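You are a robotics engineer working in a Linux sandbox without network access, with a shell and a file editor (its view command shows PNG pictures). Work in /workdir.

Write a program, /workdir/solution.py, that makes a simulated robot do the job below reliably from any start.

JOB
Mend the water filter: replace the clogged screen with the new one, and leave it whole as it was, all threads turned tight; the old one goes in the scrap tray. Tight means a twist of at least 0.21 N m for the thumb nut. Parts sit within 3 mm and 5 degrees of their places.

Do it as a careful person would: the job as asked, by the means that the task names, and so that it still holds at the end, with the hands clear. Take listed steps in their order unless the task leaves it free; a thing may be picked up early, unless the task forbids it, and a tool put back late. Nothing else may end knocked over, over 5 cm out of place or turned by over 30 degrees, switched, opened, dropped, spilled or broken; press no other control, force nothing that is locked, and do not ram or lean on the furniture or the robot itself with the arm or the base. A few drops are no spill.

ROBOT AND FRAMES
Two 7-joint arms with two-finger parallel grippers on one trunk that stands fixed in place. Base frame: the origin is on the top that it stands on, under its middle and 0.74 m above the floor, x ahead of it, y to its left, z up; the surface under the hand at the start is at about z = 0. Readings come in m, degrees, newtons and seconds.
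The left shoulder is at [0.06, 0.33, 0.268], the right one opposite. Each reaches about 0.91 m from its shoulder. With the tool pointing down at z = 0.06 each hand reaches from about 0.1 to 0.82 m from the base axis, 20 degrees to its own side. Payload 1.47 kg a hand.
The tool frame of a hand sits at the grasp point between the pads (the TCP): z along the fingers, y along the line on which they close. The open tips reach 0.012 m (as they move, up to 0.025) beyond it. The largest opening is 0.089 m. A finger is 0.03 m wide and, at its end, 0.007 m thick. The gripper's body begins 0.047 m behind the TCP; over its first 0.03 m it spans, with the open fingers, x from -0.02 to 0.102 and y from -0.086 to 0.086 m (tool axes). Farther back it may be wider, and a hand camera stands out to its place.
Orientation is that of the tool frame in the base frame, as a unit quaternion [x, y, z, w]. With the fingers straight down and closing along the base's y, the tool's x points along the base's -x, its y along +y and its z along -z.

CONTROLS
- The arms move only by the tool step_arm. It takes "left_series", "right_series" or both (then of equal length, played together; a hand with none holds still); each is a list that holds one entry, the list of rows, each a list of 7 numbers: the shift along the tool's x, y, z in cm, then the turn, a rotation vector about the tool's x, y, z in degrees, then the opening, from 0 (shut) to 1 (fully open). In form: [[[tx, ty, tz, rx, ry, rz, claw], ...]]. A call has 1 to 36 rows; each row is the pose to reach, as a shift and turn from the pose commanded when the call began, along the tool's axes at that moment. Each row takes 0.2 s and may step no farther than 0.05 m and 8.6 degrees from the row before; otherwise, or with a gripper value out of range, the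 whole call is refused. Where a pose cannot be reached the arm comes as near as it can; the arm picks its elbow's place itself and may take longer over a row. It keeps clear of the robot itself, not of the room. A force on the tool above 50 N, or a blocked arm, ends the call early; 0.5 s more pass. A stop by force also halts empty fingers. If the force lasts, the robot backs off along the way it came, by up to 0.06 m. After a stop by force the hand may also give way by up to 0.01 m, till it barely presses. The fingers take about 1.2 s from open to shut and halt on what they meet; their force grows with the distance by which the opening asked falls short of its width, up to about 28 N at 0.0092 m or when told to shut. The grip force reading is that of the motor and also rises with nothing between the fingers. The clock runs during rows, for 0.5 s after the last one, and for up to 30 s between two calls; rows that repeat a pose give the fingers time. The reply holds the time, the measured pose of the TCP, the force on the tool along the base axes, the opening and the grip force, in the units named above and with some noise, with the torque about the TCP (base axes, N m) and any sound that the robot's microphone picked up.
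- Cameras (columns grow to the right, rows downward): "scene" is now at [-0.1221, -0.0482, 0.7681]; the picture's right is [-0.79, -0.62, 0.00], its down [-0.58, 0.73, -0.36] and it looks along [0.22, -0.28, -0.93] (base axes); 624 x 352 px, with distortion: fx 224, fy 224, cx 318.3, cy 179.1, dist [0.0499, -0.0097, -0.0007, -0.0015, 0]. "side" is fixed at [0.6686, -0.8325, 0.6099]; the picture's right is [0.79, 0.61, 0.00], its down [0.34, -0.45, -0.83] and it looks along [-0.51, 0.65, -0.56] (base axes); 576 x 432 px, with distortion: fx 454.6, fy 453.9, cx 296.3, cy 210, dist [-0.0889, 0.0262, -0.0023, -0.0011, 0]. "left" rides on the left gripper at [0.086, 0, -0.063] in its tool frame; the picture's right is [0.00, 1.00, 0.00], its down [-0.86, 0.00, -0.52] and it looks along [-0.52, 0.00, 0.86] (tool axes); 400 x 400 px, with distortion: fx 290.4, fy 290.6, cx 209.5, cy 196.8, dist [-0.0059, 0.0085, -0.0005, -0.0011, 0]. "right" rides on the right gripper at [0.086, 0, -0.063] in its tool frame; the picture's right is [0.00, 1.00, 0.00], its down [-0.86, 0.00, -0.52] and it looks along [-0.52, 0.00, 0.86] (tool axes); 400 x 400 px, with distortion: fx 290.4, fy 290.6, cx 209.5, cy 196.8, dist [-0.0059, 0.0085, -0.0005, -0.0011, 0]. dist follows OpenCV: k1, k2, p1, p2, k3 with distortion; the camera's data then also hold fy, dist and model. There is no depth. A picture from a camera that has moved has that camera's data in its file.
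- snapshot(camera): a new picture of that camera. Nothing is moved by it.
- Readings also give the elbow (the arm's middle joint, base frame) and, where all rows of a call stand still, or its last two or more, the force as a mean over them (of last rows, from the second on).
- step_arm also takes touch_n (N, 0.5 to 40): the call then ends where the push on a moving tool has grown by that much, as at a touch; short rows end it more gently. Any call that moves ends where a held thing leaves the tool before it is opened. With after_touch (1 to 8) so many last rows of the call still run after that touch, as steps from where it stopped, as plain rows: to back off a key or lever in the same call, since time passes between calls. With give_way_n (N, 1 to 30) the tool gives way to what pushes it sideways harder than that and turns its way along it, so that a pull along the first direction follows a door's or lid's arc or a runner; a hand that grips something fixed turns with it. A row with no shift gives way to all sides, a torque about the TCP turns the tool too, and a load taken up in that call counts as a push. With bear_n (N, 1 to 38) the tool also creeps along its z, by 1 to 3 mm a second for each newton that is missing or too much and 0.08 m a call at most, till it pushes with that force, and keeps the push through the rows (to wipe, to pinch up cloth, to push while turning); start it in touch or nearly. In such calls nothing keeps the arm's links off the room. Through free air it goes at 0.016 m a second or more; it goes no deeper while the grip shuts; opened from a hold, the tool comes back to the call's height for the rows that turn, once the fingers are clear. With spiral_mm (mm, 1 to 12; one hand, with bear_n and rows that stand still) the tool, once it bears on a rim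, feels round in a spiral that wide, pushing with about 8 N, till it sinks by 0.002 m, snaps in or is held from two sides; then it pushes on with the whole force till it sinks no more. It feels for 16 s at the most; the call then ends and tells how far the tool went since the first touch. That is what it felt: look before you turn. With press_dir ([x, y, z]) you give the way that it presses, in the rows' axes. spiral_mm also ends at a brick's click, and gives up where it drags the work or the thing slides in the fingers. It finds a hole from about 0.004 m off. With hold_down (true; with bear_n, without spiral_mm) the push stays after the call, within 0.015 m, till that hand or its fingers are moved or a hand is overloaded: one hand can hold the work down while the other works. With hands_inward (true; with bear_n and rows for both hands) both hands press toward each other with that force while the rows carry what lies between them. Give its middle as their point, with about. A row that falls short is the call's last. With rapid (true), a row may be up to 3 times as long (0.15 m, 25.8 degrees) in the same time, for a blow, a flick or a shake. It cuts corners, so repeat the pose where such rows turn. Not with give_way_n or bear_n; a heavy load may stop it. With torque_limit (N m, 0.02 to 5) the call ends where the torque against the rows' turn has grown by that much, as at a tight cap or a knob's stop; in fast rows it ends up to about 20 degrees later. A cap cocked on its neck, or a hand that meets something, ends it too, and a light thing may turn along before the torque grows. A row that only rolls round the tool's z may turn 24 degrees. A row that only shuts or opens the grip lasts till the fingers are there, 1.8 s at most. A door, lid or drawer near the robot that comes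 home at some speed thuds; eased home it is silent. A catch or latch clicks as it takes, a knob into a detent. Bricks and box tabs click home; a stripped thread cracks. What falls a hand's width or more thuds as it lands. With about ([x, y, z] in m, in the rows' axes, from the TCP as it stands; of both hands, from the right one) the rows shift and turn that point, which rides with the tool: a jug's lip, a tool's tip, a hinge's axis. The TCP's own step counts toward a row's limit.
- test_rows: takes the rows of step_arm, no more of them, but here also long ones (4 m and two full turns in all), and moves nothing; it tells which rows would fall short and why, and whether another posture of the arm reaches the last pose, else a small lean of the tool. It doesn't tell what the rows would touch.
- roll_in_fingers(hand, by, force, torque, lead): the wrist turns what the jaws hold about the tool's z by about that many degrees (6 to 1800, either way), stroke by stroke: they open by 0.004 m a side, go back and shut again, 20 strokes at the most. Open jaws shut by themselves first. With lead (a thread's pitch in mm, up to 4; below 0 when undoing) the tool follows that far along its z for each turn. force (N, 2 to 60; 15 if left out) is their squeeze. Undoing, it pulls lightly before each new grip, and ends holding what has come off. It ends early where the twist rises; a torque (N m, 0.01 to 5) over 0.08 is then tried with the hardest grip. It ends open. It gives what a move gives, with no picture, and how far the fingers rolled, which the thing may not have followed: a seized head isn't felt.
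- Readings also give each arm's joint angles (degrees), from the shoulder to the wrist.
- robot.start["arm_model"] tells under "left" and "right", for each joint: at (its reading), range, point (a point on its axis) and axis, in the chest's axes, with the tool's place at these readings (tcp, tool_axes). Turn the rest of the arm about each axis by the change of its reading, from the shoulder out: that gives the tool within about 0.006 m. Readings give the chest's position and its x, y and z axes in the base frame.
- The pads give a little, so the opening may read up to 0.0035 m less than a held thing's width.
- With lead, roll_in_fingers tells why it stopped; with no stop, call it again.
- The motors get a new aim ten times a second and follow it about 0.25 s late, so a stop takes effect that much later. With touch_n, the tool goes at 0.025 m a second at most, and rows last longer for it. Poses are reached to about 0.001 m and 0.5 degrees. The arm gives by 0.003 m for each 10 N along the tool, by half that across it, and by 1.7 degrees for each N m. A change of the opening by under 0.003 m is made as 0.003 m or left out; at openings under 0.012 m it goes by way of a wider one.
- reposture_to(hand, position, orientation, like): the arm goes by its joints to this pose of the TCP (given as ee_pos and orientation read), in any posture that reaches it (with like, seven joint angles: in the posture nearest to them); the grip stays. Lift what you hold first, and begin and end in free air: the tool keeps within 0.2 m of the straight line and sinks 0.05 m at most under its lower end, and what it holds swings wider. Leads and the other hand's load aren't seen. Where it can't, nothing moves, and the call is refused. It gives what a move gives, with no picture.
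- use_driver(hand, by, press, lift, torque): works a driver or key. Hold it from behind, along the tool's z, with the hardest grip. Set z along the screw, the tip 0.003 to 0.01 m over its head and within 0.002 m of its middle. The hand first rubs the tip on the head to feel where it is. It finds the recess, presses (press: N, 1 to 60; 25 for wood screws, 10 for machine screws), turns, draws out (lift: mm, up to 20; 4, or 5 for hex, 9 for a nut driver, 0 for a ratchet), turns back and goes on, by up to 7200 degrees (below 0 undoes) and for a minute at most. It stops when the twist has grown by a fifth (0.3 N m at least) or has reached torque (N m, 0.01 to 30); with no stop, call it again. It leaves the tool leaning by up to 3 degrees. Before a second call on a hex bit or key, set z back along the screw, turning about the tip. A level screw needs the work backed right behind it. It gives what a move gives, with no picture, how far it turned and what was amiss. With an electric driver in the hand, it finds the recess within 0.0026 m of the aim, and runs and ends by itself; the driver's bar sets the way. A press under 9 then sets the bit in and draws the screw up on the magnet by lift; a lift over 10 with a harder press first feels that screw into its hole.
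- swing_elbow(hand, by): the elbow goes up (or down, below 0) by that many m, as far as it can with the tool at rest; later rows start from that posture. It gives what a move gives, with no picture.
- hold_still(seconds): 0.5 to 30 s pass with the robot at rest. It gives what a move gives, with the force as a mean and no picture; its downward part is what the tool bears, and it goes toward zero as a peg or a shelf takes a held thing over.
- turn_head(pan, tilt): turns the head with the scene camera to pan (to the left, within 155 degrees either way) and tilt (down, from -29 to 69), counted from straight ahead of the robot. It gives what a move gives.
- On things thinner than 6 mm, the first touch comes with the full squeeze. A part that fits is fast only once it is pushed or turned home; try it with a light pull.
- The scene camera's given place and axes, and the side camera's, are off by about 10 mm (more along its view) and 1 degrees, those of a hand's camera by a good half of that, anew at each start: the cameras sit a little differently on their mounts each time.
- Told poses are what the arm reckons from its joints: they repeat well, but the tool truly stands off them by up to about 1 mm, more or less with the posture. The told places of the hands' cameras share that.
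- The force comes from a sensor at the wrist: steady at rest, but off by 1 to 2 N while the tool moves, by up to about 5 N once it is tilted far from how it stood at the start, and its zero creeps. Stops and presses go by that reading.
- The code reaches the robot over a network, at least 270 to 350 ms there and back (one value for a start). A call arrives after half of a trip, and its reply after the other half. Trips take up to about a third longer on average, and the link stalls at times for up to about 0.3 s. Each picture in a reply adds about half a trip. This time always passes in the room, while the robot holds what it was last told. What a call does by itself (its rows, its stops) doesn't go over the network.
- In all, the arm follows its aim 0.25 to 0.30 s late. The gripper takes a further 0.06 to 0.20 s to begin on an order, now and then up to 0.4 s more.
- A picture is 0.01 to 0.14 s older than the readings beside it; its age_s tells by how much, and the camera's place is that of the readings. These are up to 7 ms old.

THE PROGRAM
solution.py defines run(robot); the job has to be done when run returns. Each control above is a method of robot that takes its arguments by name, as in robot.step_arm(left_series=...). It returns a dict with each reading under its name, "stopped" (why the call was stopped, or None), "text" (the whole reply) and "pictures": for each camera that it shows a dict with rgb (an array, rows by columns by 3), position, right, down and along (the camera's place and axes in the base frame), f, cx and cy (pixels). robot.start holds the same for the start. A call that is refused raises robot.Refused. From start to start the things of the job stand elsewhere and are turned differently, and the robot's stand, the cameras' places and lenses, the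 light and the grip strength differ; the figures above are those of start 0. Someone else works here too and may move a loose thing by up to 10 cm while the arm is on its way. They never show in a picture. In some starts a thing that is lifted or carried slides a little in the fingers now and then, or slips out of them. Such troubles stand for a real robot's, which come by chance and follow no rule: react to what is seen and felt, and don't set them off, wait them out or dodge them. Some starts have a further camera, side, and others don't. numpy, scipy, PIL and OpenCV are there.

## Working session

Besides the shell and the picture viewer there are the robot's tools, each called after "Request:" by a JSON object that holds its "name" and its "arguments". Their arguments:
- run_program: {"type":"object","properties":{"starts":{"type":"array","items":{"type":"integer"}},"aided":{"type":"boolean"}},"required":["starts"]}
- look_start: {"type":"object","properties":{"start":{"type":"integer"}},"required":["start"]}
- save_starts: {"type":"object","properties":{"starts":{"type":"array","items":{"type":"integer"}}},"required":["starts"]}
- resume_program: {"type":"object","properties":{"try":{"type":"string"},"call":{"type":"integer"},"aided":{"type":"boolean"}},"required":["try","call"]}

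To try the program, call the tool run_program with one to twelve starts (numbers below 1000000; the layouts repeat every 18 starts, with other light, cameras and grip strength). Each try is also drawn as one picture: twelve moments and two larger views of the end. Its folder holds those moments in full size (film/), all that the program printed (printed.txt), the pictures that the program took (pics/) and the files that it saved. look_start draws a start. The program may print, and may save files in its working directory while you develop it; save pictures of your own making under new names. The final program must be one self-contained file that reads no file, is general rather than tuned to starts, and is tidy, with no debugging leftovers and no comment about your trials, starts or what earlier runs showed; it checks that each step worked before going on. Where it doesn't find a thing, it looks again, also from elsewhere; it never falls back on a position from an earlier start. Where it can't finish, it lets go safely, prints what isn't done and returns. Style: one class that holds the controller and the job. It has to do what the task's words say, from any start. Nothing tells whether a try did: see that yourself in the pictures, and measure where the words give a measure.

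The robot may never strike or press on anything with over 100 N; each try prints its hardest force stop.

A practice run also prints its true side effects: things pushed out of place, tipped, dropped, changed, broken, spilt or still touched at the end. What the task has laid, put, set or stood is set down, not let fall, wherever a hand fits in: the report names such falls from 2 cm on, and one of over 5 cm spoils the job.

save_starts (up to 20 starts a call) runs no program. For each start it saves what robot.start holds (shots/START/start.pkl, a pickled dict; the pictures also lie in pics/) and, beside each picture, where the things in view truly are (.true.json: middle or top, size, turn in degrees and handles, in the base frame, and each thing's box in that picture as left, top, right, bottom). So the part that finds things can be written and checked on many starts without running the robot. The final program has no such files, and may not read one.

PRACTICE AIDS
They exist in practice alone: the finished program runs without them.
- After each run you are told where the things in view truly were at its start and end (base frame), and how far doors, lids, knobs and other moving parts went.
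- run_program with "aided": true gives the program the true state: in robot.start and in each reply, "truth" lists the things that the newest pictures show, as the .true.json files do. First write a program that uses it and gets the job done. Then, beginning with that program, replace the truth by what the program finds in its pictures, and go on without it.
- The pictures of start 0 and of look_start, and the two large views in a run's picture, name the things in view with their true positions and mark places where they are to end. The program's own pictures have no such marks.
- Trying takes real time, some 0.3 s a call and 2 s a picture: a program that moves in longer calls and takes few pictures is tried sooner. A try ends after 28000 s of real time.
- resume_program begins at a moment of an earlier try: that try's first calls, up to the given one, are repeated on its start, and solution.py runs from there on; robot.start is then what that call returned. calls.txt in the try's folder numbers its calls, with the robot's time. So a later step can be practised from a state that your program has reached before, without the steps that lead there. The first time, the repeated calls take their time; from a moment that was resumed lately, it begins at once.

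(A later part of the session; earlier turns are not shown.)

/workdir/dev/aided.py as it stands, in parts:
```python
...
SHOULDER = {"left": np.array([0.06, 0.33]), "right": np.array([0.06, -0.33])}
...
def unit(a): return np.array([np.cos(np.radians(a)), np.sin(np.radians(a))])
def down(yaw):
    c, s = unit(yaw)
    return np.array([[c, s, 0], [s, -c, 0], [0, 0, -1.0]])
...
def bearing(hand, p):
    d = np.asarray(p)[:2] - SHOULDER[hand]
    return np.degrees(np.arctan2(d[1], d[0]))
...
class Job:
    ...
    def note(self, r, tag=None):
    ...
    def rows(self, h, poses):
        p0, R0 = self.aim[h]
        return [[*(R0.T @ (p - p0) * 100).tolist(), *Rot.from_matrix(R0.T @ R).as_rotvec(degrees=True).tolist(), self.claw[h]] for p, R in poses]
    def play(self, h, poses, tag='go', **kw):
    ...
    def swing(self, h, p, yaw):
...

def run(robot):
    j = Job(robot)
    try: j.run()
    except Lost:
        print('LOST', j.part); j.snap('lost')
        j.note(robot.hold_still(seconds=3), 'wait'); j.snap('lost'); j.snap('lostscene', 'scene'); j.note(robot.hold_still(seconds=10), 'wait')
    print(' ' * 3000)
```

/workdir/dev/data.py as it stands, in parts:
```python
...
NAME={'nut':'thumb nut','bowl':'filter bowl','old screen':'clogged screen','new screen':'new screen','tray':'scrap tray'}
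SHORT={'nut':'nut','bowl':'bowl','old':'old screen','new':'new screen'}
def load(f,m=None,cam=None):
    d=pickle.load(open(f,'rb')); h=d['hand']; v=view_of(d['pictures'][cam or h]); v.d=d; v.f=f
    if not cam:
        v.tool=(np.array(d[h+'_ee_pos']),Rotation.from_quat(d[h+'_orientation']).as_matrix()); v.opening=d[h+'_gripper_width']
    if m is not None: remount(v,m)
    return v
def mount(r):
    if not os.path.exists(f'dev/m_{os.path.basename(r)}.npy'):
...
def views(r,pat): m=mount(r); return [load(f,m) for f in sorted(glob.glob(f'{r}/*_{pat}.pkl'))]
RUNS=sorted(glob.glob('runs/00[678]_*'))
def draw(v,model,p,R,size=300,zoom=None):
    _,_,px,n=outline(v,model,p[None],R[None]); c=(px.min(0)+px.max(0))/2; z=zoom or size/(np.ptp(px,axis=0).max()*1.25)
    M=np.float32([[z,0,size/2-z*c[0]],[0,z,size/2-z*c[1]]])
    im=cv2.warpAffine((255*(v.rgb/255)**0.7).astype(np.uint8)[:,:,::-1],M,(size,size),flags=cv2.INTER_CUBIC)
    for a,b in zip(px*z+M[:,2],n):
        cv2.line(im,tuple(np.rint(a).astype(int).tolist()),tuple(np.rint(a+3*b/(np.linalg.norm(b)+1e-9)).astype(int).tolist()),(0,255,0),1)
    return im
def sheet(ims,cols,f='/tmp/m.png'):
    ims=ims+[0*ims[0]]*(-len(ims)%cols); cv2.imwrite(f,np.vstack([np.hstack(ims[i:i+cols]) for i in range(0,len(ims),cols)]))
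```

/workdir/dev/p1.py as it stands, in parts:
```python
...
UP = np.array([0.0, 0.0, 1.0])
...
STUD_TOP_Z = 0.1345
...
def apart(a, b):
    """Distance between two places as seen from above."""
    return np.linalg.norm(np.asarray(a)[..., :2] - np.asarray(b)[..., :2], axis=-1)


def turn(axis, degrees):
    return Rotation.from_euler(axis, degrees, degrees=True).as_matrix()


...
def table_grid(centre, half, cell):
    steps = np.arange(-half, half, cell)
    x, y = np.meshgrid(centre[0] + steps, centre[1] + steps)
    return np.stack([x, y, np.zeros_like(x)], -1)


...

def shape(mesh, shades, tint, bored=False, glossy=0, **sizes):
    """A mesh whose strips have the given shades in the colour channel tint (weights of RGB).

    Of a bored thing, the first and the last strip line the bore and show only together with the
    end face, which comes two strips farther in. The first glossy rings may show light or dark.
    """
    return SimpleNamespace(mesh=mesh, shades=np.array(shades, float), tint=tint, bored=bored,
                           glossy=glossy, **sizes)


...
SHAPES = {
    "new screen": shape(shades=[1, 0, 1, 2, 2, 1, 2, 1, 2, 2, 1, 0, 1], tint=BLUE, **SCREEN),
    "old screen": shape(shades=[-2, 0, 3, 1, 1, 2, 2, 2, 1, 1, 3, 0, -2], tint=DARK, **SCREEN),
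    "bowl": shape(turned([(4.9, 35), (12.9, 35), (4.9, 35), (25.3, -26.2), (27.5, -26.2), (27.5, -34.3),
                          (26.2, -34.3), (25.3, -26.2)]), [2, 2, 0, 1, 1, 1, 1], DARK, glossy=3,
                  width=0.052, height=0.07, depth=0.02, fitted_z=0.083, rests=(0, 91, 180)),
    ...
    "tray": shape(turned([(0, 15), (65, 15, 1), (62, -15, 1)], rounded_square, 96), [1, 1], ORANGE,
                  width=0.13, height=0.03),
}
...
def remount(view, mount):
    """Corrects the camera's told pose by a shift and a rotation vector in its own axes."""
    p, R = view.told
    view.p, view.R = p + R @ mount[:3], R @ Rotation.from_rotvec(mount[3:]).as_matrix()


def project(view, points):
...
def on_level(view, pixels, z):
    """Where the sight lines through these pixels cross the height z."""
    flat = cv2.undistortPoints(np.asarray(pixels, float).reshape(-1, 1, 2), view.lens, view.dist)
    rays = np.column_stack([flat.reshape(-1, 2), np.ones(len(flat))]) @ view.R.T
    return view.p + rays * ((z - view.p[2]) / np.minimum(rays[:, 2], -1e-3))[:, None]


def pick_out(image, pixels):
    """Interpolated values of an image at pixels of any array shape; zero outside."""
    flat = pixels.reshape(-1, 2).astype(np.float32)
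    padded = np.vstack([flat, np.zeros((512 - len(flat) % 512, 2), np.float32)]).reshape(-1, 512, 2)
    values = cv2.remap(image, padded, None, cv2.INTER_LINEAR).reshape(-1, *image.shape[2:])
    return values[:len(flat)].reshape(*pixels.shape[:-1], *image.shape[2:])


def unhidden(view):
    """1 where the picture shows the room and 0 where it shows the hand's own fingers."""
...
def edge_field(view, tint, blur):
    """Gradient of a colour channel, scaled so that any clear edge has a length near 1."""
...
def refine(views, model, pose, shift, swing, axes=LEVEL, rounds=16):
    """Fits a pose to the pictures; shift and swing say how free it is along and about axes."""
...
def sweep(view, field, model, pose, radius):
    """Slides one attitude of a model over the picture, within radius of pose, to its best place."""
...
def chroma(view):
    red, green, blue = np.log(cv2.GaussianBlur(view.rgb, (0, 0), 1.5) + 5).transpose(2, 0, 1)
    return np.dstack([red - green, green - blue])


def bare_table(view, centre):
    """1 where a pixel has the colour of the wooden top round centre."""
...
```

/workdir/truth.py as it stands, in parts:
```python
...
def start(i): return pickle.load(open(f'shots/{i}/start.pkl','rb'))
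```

```bash
cd /workdir && cat >> dev/p1.py <<'E'


def red_knobs(view):
    """Places where a wide picture shows a red spot of the fitted nut's size, likeliest first."""
    colours = chroma(view)
    red = colours[..., 0] - np.abs(colours[..., 1]) > 0.4
    _, _, stats, middles = cv2.connectedComponentsWithStats(red.astype(np.uint8))
    knobs = []
    for area, middle in zip(stats[1:, cv2.CC_STAT_AREA], middles[1:]):
        place = on_level(view, middle, STUD_TOP_Z)[0]
        radius = SHAPES["nut"].width / 2 * view.lens[0, 0] / ((place - view.p) @ view.R[:, 2])
        misfit = abs(np.log(area / (np.pi * radius ** 2)))
        if misfit < 0.5 and place[0] > 0 and np.linalg.norm(place[:2]) < 0.7:
            around = project(view, table_grid(place, 0.12, 0.02))
            if pick_out(bare_table(view, place), around).mean() > 0.25:
                knobs.append((misfit, place[:2]))
    return [place for _, place in sorted(knobs, key=lambda knob: knob[0])]


def standing_height(model, rotation):
    """Height of a thing's middle over the surface that it rests on."""
    return -(model.mesh @ rotation[2]).min()


def in_sight(view, points):
    return pick_out(view.unhidden, project(view, points))


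def search(views, model, centre, radius, leans=(0,), floor=0.0):
    """The best fits of a thing that rests within radius of centre, best first."""
    guesses = []
    for lean in leans:
        for azimuth in range(0, 360, 15) if lean % 180 else range(0, model.spins, 10):
            R = turn("z", azimuth) @ turn("y", lean)
            z = floor + standing_height(model, R)
            for view in views:
                field = edge_field(view, model.tint, 1.5) * view.unhidden[..., None]
                cell = 0.25 * (view.p[2] - z)
                places = table_grid(centre, radius + cell, cell).reshape(-1, 3) + z * UP
                pixels = project(view, places)
                inside = (np.abs(pixels / view.rgb.shape[1::-1] - 0.5) < 0.55).all(1)
                for place in places[inside & (apart(places, centre) < radius + cell / 2)]:
                    guesses.append(sweep(view, field, model, (place, R), 0.65 * cell))
    fits, tried = [], []
    for _, (p, R) in sorted(guesses, key=lambda guess: -guess[0]):
        if apart(p, centre) > radius or any(apart(p, q) < 0.01 and R[:, 2] @ axis > 0.9 for q, axis in tried):
            continue
        seeing = [view for view in views if in_sight(view, p + model.mesh @ R.T).mean() > 0.6]
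        if seeing:
            tried.append((p, R[:, 2]))
            fits.append(refine(seeing, model, (p, R), (0.002, 0.002, 0), (0, 0, 6 * (abs(R[2, 2]) < 0.99)), rounds=8))
            fits[-1].n=len(seeing)
        if len(fits) == 4 * len(leans):
            break
    return sorted(fits, key=lambda fit: -fit.score)
E
python - <<'E'
import re
s=open('dev/p1.py').read()
s=s.replace("def shape(mesh, shades, tint, bored=False, glossy=0, **sizes):","def shape(mesh, shades, tint, bored=False, glossy=0, spins=1, **sizes):").replace("glossy=glossy, **sizes)","glossy=glossy, spins=spins, **sizes)").replace("width=0.13, height=0.03)","spins=90, width=0.13, height=0.03)")
open('dev/p1.py','w').write(s)
s=open('dev/data.py').read()
s=s.replace("    if m is not None: remount(v,m)\n","    if m is not None: remount(v,m)\n    v.unhidden=unhidden(v)\n")
open('dev/data.py','w').write(s)
E
cat > /tmp/a.py <<'E'
import sys; sys.path.insert(0,'dev')
from data import *
for r in RUNS:
    vs=views(r,'cal')[:3]; T=vs[2].d['T']; N=np.array(T['thumb nut']['centre']); out=r[5:]
    for n,kw in (('new screen',{}),('tray',{}),('nut',dict(floor=0.118))):
        t=time.time(); f=search(vs,SHAPES[n],N,0.4,**kw); c=T[NAME[n]]['centre']
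        other=[g for g in f if apart(g.p,c)>0.02]
        out+=' | %s %.2f(%d) d%.1f fp %.2f t%.1f'%(n[:3],f[0].score,f[0].n,1000*apart(f[0].p,c),other[0].score if other else 0,time.time()-t)
    print(out)
E
python /tmp/a.py
```

```text
006_start0 | new 0.37(3) d1.5 fp 0.13 t0.4 | tra 0.36(2) d1.9 fp 0.14 t3.1 | nut 0.70(3) d0.4 fp 0.11 t0.4
006_start6 | new 0.40(2) d0.4 fp 0.12 t0.3 | tra 0.53(2) d2.2 fp 0.21 t3.0 | nut 0.69(3) d0.3 fp 0.13 t0.3
007_start1 | new 0.35(2) d0.5 fp 0.05 t0.4 | tra 0.37(3) d2.2 fp 0.00 t2.9 | nut 0.68(3) d0.2 fp 0.12 t0.4
007_start10 | new 0.39(2) d0.6 fp 0.07 t0.4 | tra 0.31(3) d2.3 fp 0.17 t3.3 | nut 0.70(3) d0.6 fp 0.23 t0.4
007_start11 | new 0.38(2) d1.2 fp 0.14 t0.4 | tra 0.52(2) d1.4 fp 0.21 t3.1 | nut 0.69(3) d0.9 fp 0.17 t0.4
007_start12 | new 0.35(3) d2.0 fp 0.12 t0.3 | tra 0.50(2) d2.9 fp 0.17 t2.9 | nut 0.67(3) d1.3 fp 0.10 t0.4
007_start13 | new 0.32(2) d3.3 fp 0.06 t0.4 | tra 0.52(2) d1.0 fp 0.26 t3.1 | nut 0.71(3) d1.5 fp 0.17 t0.3
007_start2 | new 0.37(2) d1.6 fp 0.13 t0.3 | tra 0.57(1) d4.0 fp 0.21 t3.1 | nut 0.69(3) d1.7 fp 0.20 t0.4
007_start4 | new 0.38(2) d1.9 fp 0.15 t0.4 | tra 0.56(1) d1.9 fp 0.12 t3.2 | nut 0.70(3) d0.7 fp 0.24 t0.4
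007_start5 | new 0.39(2) d1.8 fp 0.13 t0.3 | tra 0.48(2) d1.5 fp 0.25 t3.1 | nut 0.70(3) d1.2 fp 0.22 t0.4
007_start7 | new 0.41(2) d0.5 fp 0.13 t0.4 | tra 0.52(2) d2.0 fp 0.24 t3.2 | nut 0.70(3) d0.6 fp 0.19 t0.4
007_start9 | new 0.38(2) d1.5 fp 0.13 t0.4 | tra 0.45(2) d2.6 fp 0.23 t3.1 | nut 0.70(3) d0.7 fp 0.12 t0.4
008_start114 | new 0.42(2) d0.2 fp 0.11 t0.4 | tra 0.51(2) d2.5 fp 0.17 t3.0 | nut 0.72(3) d0.4 fp 0.14 t0.4
008_start20 | new 0.37(2) d1.7 fp 0.13 t0.3 | tra 0.58(1) d3.3 fp 0.45 t3.0 | nut 0.73(3) d0.3 fp 0.23 t0.4
008_start21 | new 0.37(2) d0.1 fp 0.13 t0.4 | tra 0.46(2) d2.1 fp 0.19 t3.4 | nut 0.67(3) d0.2 fp 0.08 t0.4
008_start225 | new 0.38(2) d0.5 fp 0.14 t0.3 | tra 0.42(2) d2.2 fp 0.00 t3.1 | nut 0.69(3) d0.8 fp 0.12 t0.4
008_start26 | new 0.34(2) d1.2 fp 0.05 t0.4 | tra 0.35(3) d1.2 fp 0.20 t3.1 | nut 0.65(3) d0.5 fp 0.18 t0.4
008_start32 | new 0.40(2) d1.5 fp 0.12 t0.3 | tra 0.49(2) d1.3 fp 0.20 t2.9 | nut 0.73(3) d0.3 fp 0.09 t0.4
008_start33 | new 0.36(2) d1.0 fp 0.05 t0.4 | tra 0.36(2) d2.0 fp 0.28 t3.1 | nut 0.71(3) d0.2 fp 0.11 t0.4
008_start336 | new 0.38(3) d0.9 fp 0.13 t0.4 | tra 0.53(2) d2.0 fp 0.22 t2.9 | nut 0.73(3) d1.1 fp 0.11 t0.4
008_start34 | new 0.39(2) d0.7 fp 0.08 t0.3 | tra 0.42(2) d2.6 fp 0.19 t2.8 | nut 0.70(3) d0.5 fp 0.12 t0.4
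008_start35 | new 0.37(2) d0.5 fp 0.10 t0.3 | tra 0.46(3) d2.4 fp 0.24 t2.9 | nut 0.72(3) d0.5 fp 0.11 t0.4
008_start442 | new 0.39(2) d0.9 fp 0.07 t0.3 | tra 0.52(1) d3.1 fp 0.16 t2.9 | nut 0.72(3) d0.2 fp 0.21 t0.4
008_start559 | new 0.38(2) d2.3 fp 0.05 t0.4 | tra 0.43(3) d2.8 fp 0.20 t2.9 | nut 0.72(3) d1.2 fp 0.09 t0.4
```

```bash
cd /workdir && cat > /tmp/a.py <<'E'
import sys; sys.path.insert(0,'dev')
from data import *
ims=[]
for r in RUNS:
    vs=views(r,'cal')[:3]; T=vs[2].d['T']; N=np.array(T['thumb nut']['centre']); c=np.array(T['scrap tray']['centre'])
    g=table_grid(c,0.04,0.005)+0.02*UP
    v=max(vs,key=lambda v:in_sight(v,table_grid(c,0.08,0.01)).mean())
    ch=pick_out(chroma(v),project(v,g)).reshape(-1,2)
    w=chroma(v)[bare_table(v,N)>0]
    print(r[5:],np.percentile(ch,[5,50,95],axis=0).T.round(2).tolist(),'wood',np.percentile(w,[50,99],axis=0).T.round(2).tolist())
    f=search([v],SHAPES['tray'],c,0.03)[0]
    ims.append(draw(v,SHAPES['tray'],f.p,f.R,200))
sheet(ims,6)
E
python /tmp/a.py | sed 's/\(\.[0-9][0-9]\)[0-9]*/\1/g'
```

```text
006_start0 [[0.56, 0.58, 0.68], [0.77, 0.84, 0.91]] wood [[0.21, 0.28], [0.36, 0.43]]
006_start6 [[0.55, 0.58, 0.67], [0.68, 0.82, 0.9]] wood [[0.23, 0.4], [0.33, 0.45]]
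007_start1 [[0.55, 0.66, 0.69], [0.69, 0.87, 1.0]] wood [[0.2, 0.34], [0.36, 0.47]]
007_start10 [[0.6, 0.63, 0.65], [0.65, 0.73, 0.8]] wood [[0.14, 0.2], [0.2, 0.27]]
007_start11 [[0.4, 0.44, 0.56], [0.55, 0.62, 0.76]] wood [[0.15, 0.23], [0.21, 0.28]]
007_start12 [[0.57, 0.6, 0.67], [0.67, 0.82, 0.91]] wood [[0.21, 0.28], [0.31, 0.39]]
007_start13 [[0.53, 0.57, 0.72], [0.84, 0.96, 1.02]] wood [[0.25, 0.33], [0.4, 0.47]]
007_start2 [[0.61, 0.62, 0.66], [0.6, 0.69, 0.75]] wood [[0.19, 0.34], [0.23, 0.32]]
007_start4 [[0.61, 0.65, 0.74], [0.71, 0.82, 0.9]] wood [[0.26, 0.33], [0.26, 0.33]]
007_start5 [[0.47, 0.53, 0.69], [0.62, 0.8, 0.9]] wood [[0.19, 0.34], [0.28, 0.39]]
007_start7 [[0.56, 0.58, 0.62], [0.57, 0.7, 0.76]] wood [[0.21, 0.28], [0.28, 0.34]]
007_start9 [[0.56, 0.59, 0.69], [0.64, 0.78, 0.85]] wood [[0.2, 0.26], [0.2, 0.26]]
008_start114 [[0.63, 0.67, 0.73], [0.75, 0.88, 0.95]] wood [[0.25, 0.39], [0.31, 0.41]]
008_start20 [[0.51, 0.54, 0.72], [0.73, 0.86, 0.94]] wood [[0.22, 0.37], [0.29, 0.39]]
008_start21 [[0.65, 0.68, 0.72], [0.65, 0.76, 0.84]] wood [[0.25, 0.4], [0.29, 0.39]]
008_start225 [[0.44, 0.48, 0.7], [0.74, 0.89, 0.97]] wood [[0.22, 0.29], [0.33, 0.4]]
008_start26 [[0.57, 0.6, 0.65], [0.62, 0.72, 0.78]] wood [[0.16, 0.31], [0.25, 0.33]]
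008_start32 [[0.58, 0.61, 0.69], [0.7, 0.83, 0.9]] wood [[0.21, 0.28], [0.26, 0.34]]
008_start33 [[0.67, 0.69, 0.76], [0.62, 0.69, 0.77]] wood [[0.29, 0.47], [0.38, 0.52]]
008_start336 [[0.42, 0.45, 0.6], [0.61, 0.74, 0.78]] wood [[0.17, 0.25], [0.26, 0.33]]
008_start34 [[0.54, 0.57, 0.71], [0.66, 0.78, 0.84]] wood [[0.2, 0.33], [0.2, 0.29]]
008_start35 [[0.46, 0.52, 0.64], [0.7, 0.77, 0.84]] wood [[0.15, 0.29], [0.25, 0.35]]
008_start442 [[0.7, 0.73, 0.76], [0.72, 0.81, 0.88]] wood [[0.24, 0.31], [0.3, 0.37]]
008_start559 [[0.57, 0.67, 0.7], [0.66, 0.84, 0.94]] wood [[0.23, 0.37], [0.35, 0.45]]
```

View /tmp/m.png

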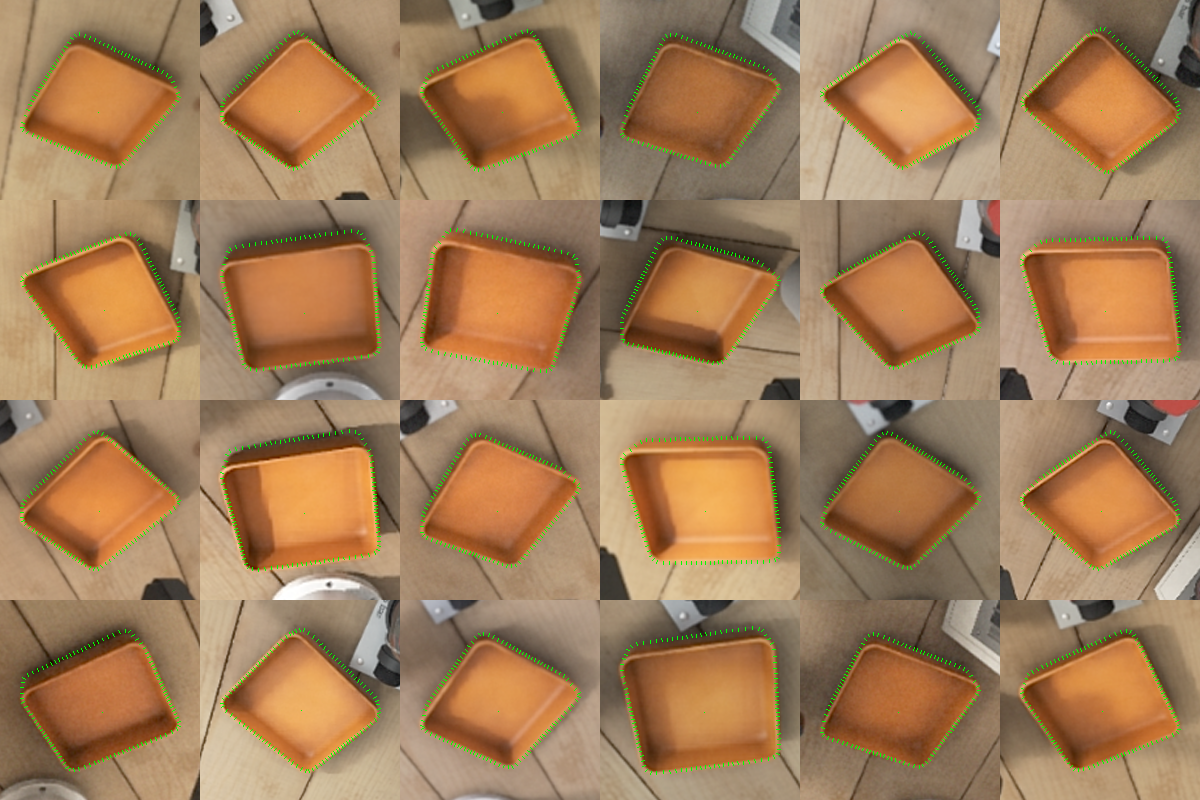

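```bash
cd /workdir && cat > /tmp/a.py <<'E'
import sys; sys.path.insert(0,'dev')
from data import *
from multiprocessing import Pool
cv2.setNumThreads(1)
def f(r):
    vs=views(r,'cal')[:3]; T=vs[2].d['T']; N=np.array(T['thumb nut']['centre']); out=r[5:]; ims=[]
    for n in ('nut','bowl','old screen'):
        t=time.time(); f=search(vs,SHAPES[n],N,0.3,SHAPES[n].rests)
        g=[x for x in f if x.n>1]
        out+=' | %s fp %.2f(%d) %.2f t%.0f'%(n[:3],f[0].score,f[0].n,g[0].score if g else 0,time.time()-t)
        v=max(vs,key=lambda v:in_sight(v,f[0].p[None])[0]); ims.append(draw(v,SHAPES[n],f[0].p,f[0].R,130))
    for k in ('nut','bowl','new'):
        for v in views(r,'far_'+k)[:1]:
            n=SHORT[k]; c=v.d['T'][NAME[n]]['centre']; f=search([v],SHAPES[n],v.tool[0],0.13)
            other=[g for g in f if apart(g.p,c)>0.02]
            out+=' || %s %.2f d%.1f fp %.2f'%(n[:3],f[0].score,1000*apart(f[0].p,c),other[0].score if other else 0)
    return out,ims
with Pool(2) as P: res=P.map(f,RUNS[::2])
for o,_ in res: print(o)
sheet(sum([i for _,i in res],[]),9)
E
OMP_NUM_THREADS=1 python /tmp/a.py
```

```text
006_start0 | nut fp 0.41(1) 0.15 t6 | bow fp 0.35(1) 0.24 t5 | old fp 0.35(1) 0.27 t4 || nut 0.66 d1.3 fp 0.19 || bow 0.33 d0.9 fp 0.10 || new 0.37 d0.9 fp 0.13
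007_start1 | nut fp 0.51(1) 0.16 t6 | bow fp 0.24(1) 0.20 t4 | old fp 0.37(1) 0.23 t4 || nut 0.68 d0.4 fp 0.15 || bow 0.29 d1.0 fp 0.13 || new 0.36 d0.2 fp 0.10
007_start11 | nut fp 0.49(1) 0.16 t6 | bow fp 0.22(2) 0.22 t5 | old fp 0.27(2) 0.27 t4 || nut 0.68 d0.7 fp 0.13 || bow 0.31 d0.6 fp 0.11 || new 0.36 d0.6 fp 0.07
007_start13 | nut fp 0.18(3) 0.18 t7 | bow fp 0.33(1) 0.23 t5 | old fp 0.23(3) 0.23 t4 || nut 0.68 d1.0 fp 0.00 || bow 0.32 d1.2 fp 0.12 || new 0.41 d1.6 fp 0.07
007_start4 | nut fp 0.49(1) 0.15 t6 | bow fp 0.25(1) 0.23 t4 | old fp 0.27(2) 0.27 t4 || nut 0.70 d1.1 fp 0.07 || bow 0.32 d1.1 fp 0.14 || new 0.37 d1.0 fp 0.07
007_start7 | nut fp 0.35(1) 0.19 t7 | bow fp 0.39(1) 0.22 t5 | old fp 0.36(1) 0.28 t4 || nut 0.69 d1.0 fp 0.00 || bow 0.34 d0.4 fp 0.11 || new 0.38 d0.2 fp 0.08
008_start114 | nut fp 0.53(1) 0.16 t6 | bow fp 0.22(3) 0.22 t5 | old fp 0.37(1) 0.20 t4 || nut 0.66 d0.3 fp 0.08 || bow 0.31 d0.6 fp 0.12 || new 0.38 d0.4 fp 0.08
008_start21 | nut fp 0.16(3) 0.16 t7 | bow fp 0.26(1) 0.24 t5 | old fp 0.31(1) 0.27 t4 || nut 0.66 d0.7 fp 0.10 || bow 0.34 d0.3 fp 0.10 || new 0.38 d0.2 fp 0.09
008_start26 | nut fp 0.15(3) 0.15 t7 | bow fp 0.21(3) 0.21 t5 | old fp 0.24(3) 0.24 t4 || nut 0.62 d0.6 fp 0.00 || bow 0.29 d0.4 fp 0.09 || new 0.35 d0.8 fp 0.08
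008_start33 | nut fp 0.16(3) 0.16 t7 | bow fp 0.22(3) 0.22 t5 | old fp 0.23(3) 0.23 t4 || nut 0.64 d0.9 fp 0.08 || bow 0.35 d0.8 fp 0.13 || new 0.37 d0.8 fp 0.06
008_start34 | nut fp 0.15(3) 0.15 t7 | bow fp 0.24(2) 0.24 t5 | old fp 0.22(3) 0.22 t4 || nut 0.65 d1.1 fp 0.10 || bow 0.30 d0.7 fp 0.10 || new 0.35 d0.6 fp 0.07
008_start442 | nut fp 0.17(2) 0.17 t7 | bow fp 0.22(2) 0.22 t5 | old fp 0.25(3) 0.25 t4 || nut 0.73 d0.2 fp 0.10 || bow 0.38 d0.5 fp 0.12 || new 0.38 d0.4 fp 0.07
```

View /tmp/m.png

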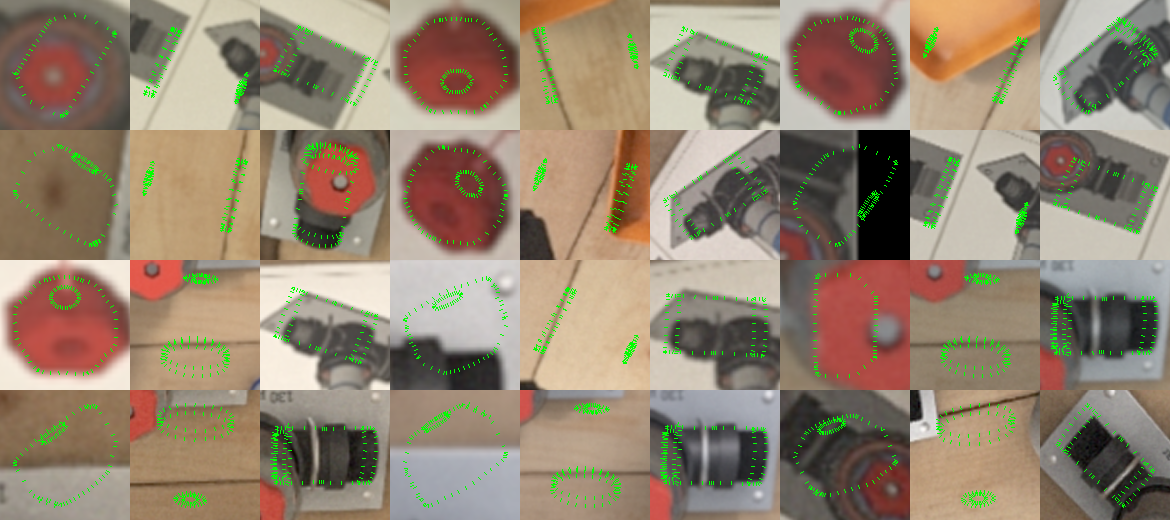

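```bash
cd /workdir && python - <<'E'
s=open('dev/aided.py').read()
s=s[:s.index('def run(robot):\n    j = Job')]
s+='''
def run(robot):
    j=Job(robot); j.hand='left'; h='left'; o='right'
    _n=j.note; j.note=lambda r,tag=None:_n(r)
    seen=set()
    def ok(poses):
        r=robot.test_rows(left_series=[j.rows(h,poses)])
        bad=r.get('left hand would fall short')
        if bad:
            t=r['text']; k=('o' if 'other arm' in t else 'x')
            key=''.join(c for c in t if not c.isdigit())
            if key not in seen and len(seen)<7: seen.add(key); print('   TEXT',t[:420])
            return k
        return '.'
    def pitch(a): return Rot.from_euler('y',a,degrees=True).as_matrix()
    j.swing(o,[*(SHOULDER[o]+0.3*unit(0)),0.42],0)
    j.swing(h,[0.205,0.065,0.21],bearing(h,[0.205,0.065]))
    for p in ((0.087,0.029),(0.064,0.089),(0.16,0.24),(0.14,0.27)):
        b=bearing(h,p)
        print(p,[(pt,''.join(ok([(np.array([*p,z]),down(b+y)@pitch(pt)) for z in (0.21,0.12,0.05)]) for y in range(-120,121,30))) for pt in ((0,) if p[1]<0.2 else (0,-25,25))])
    for b0,r0,z0,el in ((0,0.3,0.42,0),(0,0.3,0.42,0.1),(-10,0.4,0.42,0),(-45,0.4,0.42,0),(-90,0.45,0.42,0)):
        j.swing(o,[*(SHOULDER[o]+r0*unit(b0)),z0],b0)
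        if el: j.note(robot.swing_elbow(hand=o,by=el))
        print('PARK',b0,r0,z0,el,j.state['right_elbow'],j.state['right_joint angles'])
        for p in ((0.117,-0.168),(0.13,-0.14),(0.198,-0.194),(0.2,-0.26)):
            b=bearing(h,p)
            print('  ',p,''.join(ok([(np.array([*p,z]),down(b+y)) for z in (0.21,0.12,0.059)]) for y in range(-120,121,30)), ''.join(ok([(np.array([*p,z]),down(b+y)@pitch(20)) for z in (0.21,0.12,0.059)]) for y in range(-60,61,30)))
    print(j.state['left_joint angles'], [(x['range']) for x in robot.start['arm_model']['left']['joints']] if 'joints' in robot.start['arm_model']['left'] else robot.start['arm_model']['left'])
    print(' '*3000)
'''
open('solution.py','w').write(s)
E
```

```text
(no output)
```

Request:
{"name": "run_program", "arguments": {"starts": [2], "aided": true}}

```text
start 2: the program ran to its end; ended at 130 s after 360 calls; force stops 0; side effects: none; picture: runs/011_start2/film.png
truly, at the start (base frame, m): new screen middle [0.095, 0.086, 0.031], turned -38.0 degrees; filter bowl middle [0.205, 0.065, 0.083], turned -90.0 degrees; thumb nut middle [0.205, 0.065, 0.128], turned -90.0 degrees; clogged screen middle [0.205, 0.065, 0.079], turned -90.0 degrees; scrap tray top [0.117, -0.168, 0.004], turned -111.0 degrees; leaflet middle [0.545, 0.022, 0.133], turned -95.0 degrees
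truly, at the end (base frame, m): new screen middle [0.095, 0.086, 0.031], turned -38.0 degrees; filter bowl middle [0.205, 0.065, 0.083], turned -90.0 degrees; thumb nut middle [0.205, 0.065, 0.128], turned -90.0 degrees; clogged screen middle [0.205, 0.065, 0.079], turned -90.0 degrees; scrap tray top [0.117, -0.168, 0.004], turned -111.0 degrees; scrap tray middle [0.117, -0.168, 0.015], turned -111.0 degrees; leaflet middle [0.545, 0.022, 0.133], turned -95.0 degrees
```

```bash
cd /workdir && cat $(ls -d runs/* | tail -1)/printed.txt | cut -c1-600 | grep -v '^ *$'
```

```text
   TEXT left hand would fall short: row 3 (row 3: the arm would meet the robot's body; short by 0.013 m and 0.0 degrees; no clear posture reaches the last pose from here; it does with the tool turned by [-14.0, 6.0, 0.0] degrees about the base axes)
   TEXT left hand would fall short: row 2, 3 (row 2: the arm would meet the robot's body; short by 0.042 m and 0.0 degrees; no clear posture reaches the last pose from here; it does with the tool turned by [-15.0, -1.0, 0.0] degrees about the base axes)
   TEXT left hand would fall short: row 3 (row 3: the arm would meet the robot's body; short by 0.013 m and 0.0 degrees; no clear posture reaches the last pose from here; it does with the tool turned by [6.0, 14.0, 0.0] degrees about the base axes)
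(0.087, 0.029) [(0, 'xxxxxxx..')]
   TEXT left hand would fall short: row 3 (row 3: the arm would meet the robot's body; short by 0.041 m and 0.0 degrees; no clear posture reaches the last pose from here; it does with the tool turned by [-14.0, -4.0, 0.0] degrees about the base axes)
(0.064, 0.089) [(0, 'x..x..x..')]
   TEXT left hand would fall short: row 1, 2, 3 (row 1: the arm would meet the robot's body; short by 0.015 m and 8.0 degrees; no clear posture reaches the last pose from here; it does with the tool turned by [7.0, 13.0, 0.0] degrees about the base axes)
   TEXT left hand would fall short: row 2, 3 (row 2: the arm would meet the robot's body; short by 0.015 m and 0.0 degrees; another posture of the arm reaches the last pose)
   TEXT left hand would fall short: row 3 (row 3: joint 2, 4 at its end (1 is at the shoulder); short by 0.053 m and 0.0 degrees; another posture of the arm reaches the last pose)
(0.16, 0.24) [(0, 'xxxxxxxxx'), (-25, 'xx....xxx'), (25, 'xxxxxxxx.')]
(0.14, 0.27) [(0, 'xxxxxxxxx'), (-25, 'xxxx.xxxx'), (25, 'xxxxxxxxx')]
PARK 0 0.3 0.42 0 [-0.0462, -0.3261, 0.546] [-1.6, -31.1, 1.0, 113.8, 0.4, 97.1, -0.6]
   (0.117, -0.168) ooooooooo ooooo
   (0.13, -0.14) o.oo.oo.. oo..o
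   (0.198, -0.194) .oo...... .....
   (0.2, -0.26) ooo.o.... ..ooo
PARK 0 0.3 0.42 0.1 [-0.0469, -0.3259, 0.5463] [-1.5, -31.3, 1.1, 114.1, 0.4, 97.0, -0.5]
   (0.117, -0.168) ooooooooo ooooo
   (0.13, -0.14) o.oo.oo.. oo..o
   (0.198, -0.194) .oo...... .....
   (0.2, -0.26) ooo.o.... ..ooo
PARK -10 0.4 0.42 0 [0.047, -0.332, 0.565] [-5.6, -12.6, -3.6, 98.5, -1.0, 93.9, 0.8]
   (0.117, -0.168) ooooooooo ooooo
   (0.13, -0.14) o.oo.oo.. oo..o
   (0.198, -0.194) .oo...... ...oo
   (0.2, -0.26) ooooo.... ..ooo
PARK -45 0.4 0.42 0 [0.034, -0.3398, 0.564] [-20.7, -13.6, -20.2, 98.6, -4.4, 94.3, 4.2]
   (0.117, -0.168) ooooooooo ooooo
   (0.13, -0.14) o.ooo.oo. ooo.o
   (0.198, -0.194) .oo.oo... o..oo
   (0.2, -0.26) oooooo... ooooo
PARK -90 0.45 0.42 0 [0.047, -0.3689, 0.5629] [-41.5, -4.0, -45.8, 88.1, -3.1, 94.6, 2.7]
   (0.117, -0.168) ooooooooo .oooo
   (0.13, -0.14) oo.oo.oo. .oo..
   (0.198, -0.194) .oooooooo oo.oo
   (0.2, -0.26) ooooooooo ooooo
[51.3, -33.4, 8.9, 149.8, 5.5, 63.1, -5.0] {'at': [72.99, -36.23, -29.05, 112.51, -16.79, 99.5, -133.94], 'range': [[-175.0, 175.0], [-116.0, 118.0], [-175.0, 175.0], [-3.0, 181.0], [-175.0, 175.0], [-95.0, 178.0], [-175.0, 175.0]], 'point': [[0.06, 0.33, 0.0], [0.06, 0.33, 0.0], [0.0093, 0.4956, 0.2364], [0.0445, 0.4676, 0.2635], [0.287, 0.2498, 0.3943], [0.287, 0.2498, 0.3943], [0.3399, 0.1948, 0.2976]], 'axis': [[0.0, 0.0, -1.0], [0.9562, 0.2926, 0.0], [0.1729, -0.5651, -0.8067], [0.7213, 0.6304, -0.287], [-0.6858, 0.708, -0.1685], [0.7186, 0.6955, -0.0024], [-0.0007, 0.0042, 1.0]], 'slides
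```

```bash
cd /workdir && python - <<'E'
s=open('dev/aided.py').read()
s=s[:s.index('def run(robot):\n    j = Job')]
s+='''
def run(robot):
    j=Job(robot); N=np.array(j.T['thumb nut']['centre'][:2]); h=j.hand='left' if N[1]>0 else 'right'; o='right' if h=='left' else 'left'
    def ok(poses):
        r=robot.test_rows(**{h+'_series':[j.rows(h,poses)]})
        return ('o' if 'other arm' in r['text'] else 'x') if r.get(h+' hand would fall short') else '.'
    def pitch(a): return Rot.from_euler('y',a,degrees=True).as_matrix()
    p0,R0=j.aim[o]; b=bearing(o,p0); r0=np.linalg.norm(p0[:2]-SHOULDER[o]); out=np.array([*unit(b),0]); ax=np.cross(out,UP)
    w0=p0+0.28*UP; w1=np.array([*(SHOULDER[o]+0.15*unit(b)),0.84])
    ps=[]
    for u in np.linspace(0,1,37)[1:]:
        Q=Rot.from_rotvec(ax*130*u**1.3,degrees=True).as_matrix(); ps.append((w0+(w1-w0)*u-0.28*Q@UP,Q@R0))
    print(j.play(o,ps+ps[-1:]*2,touch_n=15), j.state['text'])
    _n=j.note; j.note=lambda r,tag=None:_n(r)
    j.swing(h,[*N,0.33],bearing(h,N))
    j.swing(h,[*N,0.21],bearing(h,N))
    sg=1 if h=='left' else -1
    for p in ((0.117,-0.168),(0.13,-0.14),(0.198,-0.194),(0.2,-0.26),(0.3,-0.3)):
        p=(p[0],p[1]*sg); b=bearing(h,p)
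        print('  ',p,''.join(ok([(np.array([*p,z]),down(b+y)) for z in (0.21,0.12,0.059)]) for y in range(-120,121,15)))
    print(' '*3000)
'''
open('solution.py','w').write(s)
E
```

```text
(no output)
```

Request:
{"name": "run_program", "arguments": {"starts": [2,15,0], "aided": true}}

```text
start 2: the program ran to its end; ended at 63 s after 89 calls; force stops 0; side effects: none; picture: runs/012_start2/film.png
truly, at the start (base frame, m): new screen middle [0.095, 0.086, 0.031], turned -38.0 degrees; filter bowl middle [0.205, 0.065, 0.083], turned -90.0 degrees; thumb nut middle [0.205, 0.065, 0.128], turned -90.0 degrees; clogged screen middle [0.205, 0.065, 0.079], turned -90.0 degrees; scrap tray top [0.117, -0.168, 0.004], turned -111.0 degrees; leaflet middle [0.545, 0.022, 0.133], turned -95.0 degrees
truly, at the end (base frame, m): new screen middle [0.095, 0.086, 0.031], turned -38.0 degrees; filter bowl middle [0.205, 0.065, 0.083], turned -90.0 degrees; thumb nut middle [0.205, 0.065, 0.128], turned -90.0 degrees; clogged screen middle [0.205, 0.065, 0.079], turned -90.0 degrees; scrap tray top [0.117, -0.168, 0.004], turned -111.0 degrees; scrap tray middle [0.117, -0.168, 0.015], turned -111.0 degrees; leaflet middle [0.545, 0.022, 0.133], turned -95.0 degrees

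start 15: the program ran to its end; ended at 74 s after 89 calls; force stops 0; side effects: none; picture: runs/012_start15/film.png
truly, at the start (base frame, m): new screen middle [0.095, 0.15, 0.031], turned 21.0 degrees; filter bowl middle [0.205, 0.065, 0.083], turned -90.0 degrees; thumb nut middle [0.205, 0.065, 0.128], turned -90.0 degrees; clogged screen middle [0.205, 0.065, 0.079], turned -90.0 degrees; scrap tray top [0.198, -0.194, 0.004], turned -92.0 degrees; leaflet middle [0.496, 0.118, 0.133], turned -75.0 degrees; scrap tray middle [0.198, -0.194, 0.015], turned -92.0 degrees
truly, at the end (base frame, m): new screen middle [0.095, 0.15, 0.031], turned 21.0 degrees; filter bowl middle [0.205, 0.065, 0.083], turned -90.0 degrees; thumb nut middle [0.205, 0.065, 0.128], turned -90.0 degrees; clogged screen middle [0.205, 0.065, 0.079], turned -90.0 degrees; scrap tray top [0.198, -0.194, 0.004], turned -92.0 degrees; leaflet middle [0.496, 0.118, 0.133], turned -75.0 degrees; scrap tray middle [0.198, -0.194, 0.015], turned -92.0 degrees

start 0: the program ran to its end; ended at 68 s after 89 calls; force stops 0; side effects: none; picture: runs/012_start0/film.png
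truly, at the start (base frame, m): new screen middle [0.248, -0.092, 0.031], turned -126.0 degrees; filter bowl middle [0.24, -0.233, 0.083], turned -45.0 degrees; thumb nut middle [0.24, -0.233, 0.128], turned -45.0 degrees; clogged screen middle [0.24, -0.233, 0.079], turned -45.0 degrees; scrap tray top [0.441, -0.352, 0.004], turned -61.0 degrees; leaflet middle [0.364, 0.064, 0.133], turned -35.0 degrees; scrap tray middle [0.441, -0.352, 0.015], turned -61.0 degrees
truly, at the end (base frame, m): new screen middle [0.248, -0.092, 0.031], turned -126.0 degrees; filter bowl middle [0.24, -0.233, 0.083], turned -45.0 degrees; thumb nut middle [0.24, -0.233, 0.128], turned -45.0 degrees; clogged screen middle [0.24, -0.233, 0.079], turned -45.0 degrees; scrap tray top [0.441, -0.352, 0.004], turned -61.0 degrees; scrap tray middle [0.441, -0.352, 0.015], turned -61.0 degrees; leaflet middle [0.364, 0.064, 0.133], turned -35.0 degrees
```

```bash
cd /workdir && for d in runs/012_*; do echo $d; cat $d/printed.txt | cut -c1-300 | grep -v '^ *$' | grep -v "torque\|grasp\|width\|chest\|orient\|head"; done
```

```text
runs/012_start0
go 28.3 [0.3862, -0.4984, 0.413] yaw 180 F [-0.1, 0.1, 0.0] Tz 0.0 w 0.0889 0.2 j7 142.4 
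go 29.6 [0.3863, -0.4984, 0.413] yaw 180 F [-0.2, 0.1, 0.0] Tz 0.0 w 0.0889 0.1 j7 142.4 
True clock: 29.6
left_ee_pos: [0.2659, 0.0299, 1.0197]
left_wrist_force: [0.4, 0.0, 0.0]
left_joint angles: [54.6, -16.6, 2.1, 76.3, 7.2, -9.6, -132.1]
left_elbow: [0.0391, 0.356, 0.564]
right_ee_pos: [0.3863, -0.4984, 0.413]
right_wrist_force: [-0.2, 0.1, 0.0]
right_joint angles: [-64.2, -22.3, 27.5, 105.4, 10.1, 94.6, 142.4]
right_elbow: [0.0518, -0.258, 0.5572]
left joints allow a turn about the tool's z of: [110.0, -360.0]
   (0.117, 0.168) .........oooo....
   (0.13, 0.14) .................
   (0.198, 0.194) .................
   (0.2, 0.26) ......ooo...oooo.
   (0.3, 0.3) .................
runs/012_start15
go 29.7 [0.3413, 0.1919, 0.3666] yaw 180 F [-0.1, 0.0, 0.1] Tz 0.0 w 0.0888 0.0 j7 -138.0 
go 31.1 [0.3413, 0.1919, 0.3666] yaw 180 F [-0.1, -0.1, -0.1] Tz -0.01 w 0.0888 0.1 j7 -138.0 
True clock: 31.1
left_ee_pos: [0.3413, 0.1919, 0.3666]
left_wrist_force: [-0.1, -0.1, -0.1]
left_joint angles: [62.7, -35.7, -24.6, 122.4, -14.1, 90.8, -138.0]
left_elbow: [0.019, 0.458, 0.534]
right_ee_pos: [0.3644, -0.1289, 1.0202]
right_wrist_force: [-0.5, -0.1, 0.2]
right_joint angles: [36.8, -15.9, -7.6, 74.2, -27.0, -9.6, -118.5]
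right_elbow: [0.0399, -0.3539, 0.564]
right joints allow a turn about the tool's z of: [360.0, -90.0]
   (0.117, -0.168) ...ooooo.........
   (0.13, -0.14) .................
   (0.198, -0.194) .................
   (0.2, -0.26) .ooooo...oo......
   (0.3, -0.3) .................
runs/012_start2
go 29.0 [0.3399, 0.1943, 0.4158] yaw -180 F [-0.1, 0.0, 0.1] Tz 0.0 w 0.0888 0.2 j7 -134.0 
go 30.2 [0.3399, 0.1943, 0.4158] yaw -180 F [0.0, -0.2, 0.0] Tz 0.0 w 0.0888 0.1 j7 -134.0 
True clock: 30.2
left_ee_pos: [0.3399, 0.1943, 0.4158]
left_wrist_force: [0.0, -0.2, 0.0]
left_joint angles: [72.9, -36.2, -29.0, 112.5, -16.8, 99.5, -134.0]
left_elbow: [0.044, 0.4679, 0.532]
right_ee_pos: [0.3449, -0.1034, 1.0206]
right_wrist_force: [0.3, 0.2, 1.3]
right_joint angles: [39.0, -16.4, -1.3, 76.1, -4.3, -9.9, -137.0]
right_elbow: [0.0359, -0.3511, 0.5639]
right joints allow a turn about the tool's z of: [360.0, -100.0]
   (0.117, -0.168) ...ooooo.........
   (0.13, -0.14) .................
   (0.198, -0.194) .................
   (0.2, -0.26) .ooooo...oo......
   (0.3, -0.3) .................
```

```bash
cd /workdir && python -c "
import cv2
im=cv2.imread('runs/012_start0/film.png'); print(im.shape); h=im.shape[0]
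cv2.imwrite('/tmp/m.png',im[int(h*0.58):])"; cp dev/aided.py solution.py; tail -c 3600 runs/008_start225/printed.txt | head -c 700; grep -v '^ *$' runs/008_start225/printed.txt | tail -8 | cut -c1-330
```

```text
(1000, 1280, 3)
[0.183, -0.021, 0.01] yaw 159.0
go 450.1 [0.183, -0.021, 0.1471] yaw -6 F [0.2, 0.6, 0.2] Tz 0.0 w 0.0 12.5 j7 76.3 in [-44. -77. 137.] tilt 180 c [0.148, 0.061, 0.01] yaw -122.0 stopped in row 7 (right hand): the held thing left the tool; the commanded pose is now the measured one
LOST thumb nut
wait 454.6 [0.183, -0.0211, 0.1468] yaw -6 F [0.0, 0.4, 0.0] Tz 0.0 w 0.0 22.2 j7 76.3 in [-44. -78. 137.] tilt 180 c [0.148, 0.061, 0.01] yaw -122.0
wait 466.7 [0.183, -0.0211, 0.1468] yaw -6 F [0.1, 0.4, -0.1] Tz 0.0 w 0.0 23.0 j7 76.3 in [-44. -78. 137.] tilt 180 c [0.148, 0.061, 0.01] yaw -122.0
                                                                                                     go 439.8 [0.1824, -0.0217, 0.0778] yaw -6 F [0.1, 0.2, 0.2] Tz 0.0 w 0.0889 0.1 j7 75.2 
grip 442.2 [0.1824, -0.0216, 0.0779] yaw -6 F [0.2, 0.3, 0.2] Tz 0.0 w 0.0497 0.1 j7 75.2 
go 445.6 [0.1831, -0.0204, 0.0277] yaw -6 F [0.0, 0.4, 0.2] Tz 0.01 w 0.0497 0.1 j7 74.5 
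grip 447.5 [0.183, -0.0204, 0.0278] yaw -6 F [0.0, 0.3, 0.1] Tz 0.01 w 0.0315 27.9 j7 74.5 in [ 0.  1. 18.] tilt 0 c [0.183, -0.021, 0.01] yaw 159.0
go 450.1 [0.183, -0.021, 0.1471] yaw -6 F [0.2, 0.6, 0.2] Tz 0.0 w 0.0 12.5 j7 76.3 in [-44. -77. 137.] tilt 180 c [0.148, 0.061, 0.01] yaw -122.0 stopped in row 7 (right hand): the held thing left the tool; the commanded pose is now the measured one
LOST thumb nut
wait 454.6 [0.183, -0.0211, 0.1468] yaw -6 F [0.0, 0.4, 0.0] Tz 0.0 w 0.0 22.2 j7 76.3 in [-44. -78. 137.] tilt 180 c [0.148, 0.061, 0.01] yaw -122.0
wait 466.7 [0.183, -0.0211, 0.1468] yaw -6 F [0.1, 0.4, -0.1] Tz 0.0 w 0.0 23.0 j7 76.3 in [-44. -78. 137.] tilt 180 c [0.148, 0.061, 0.01] yaw -122.0
```

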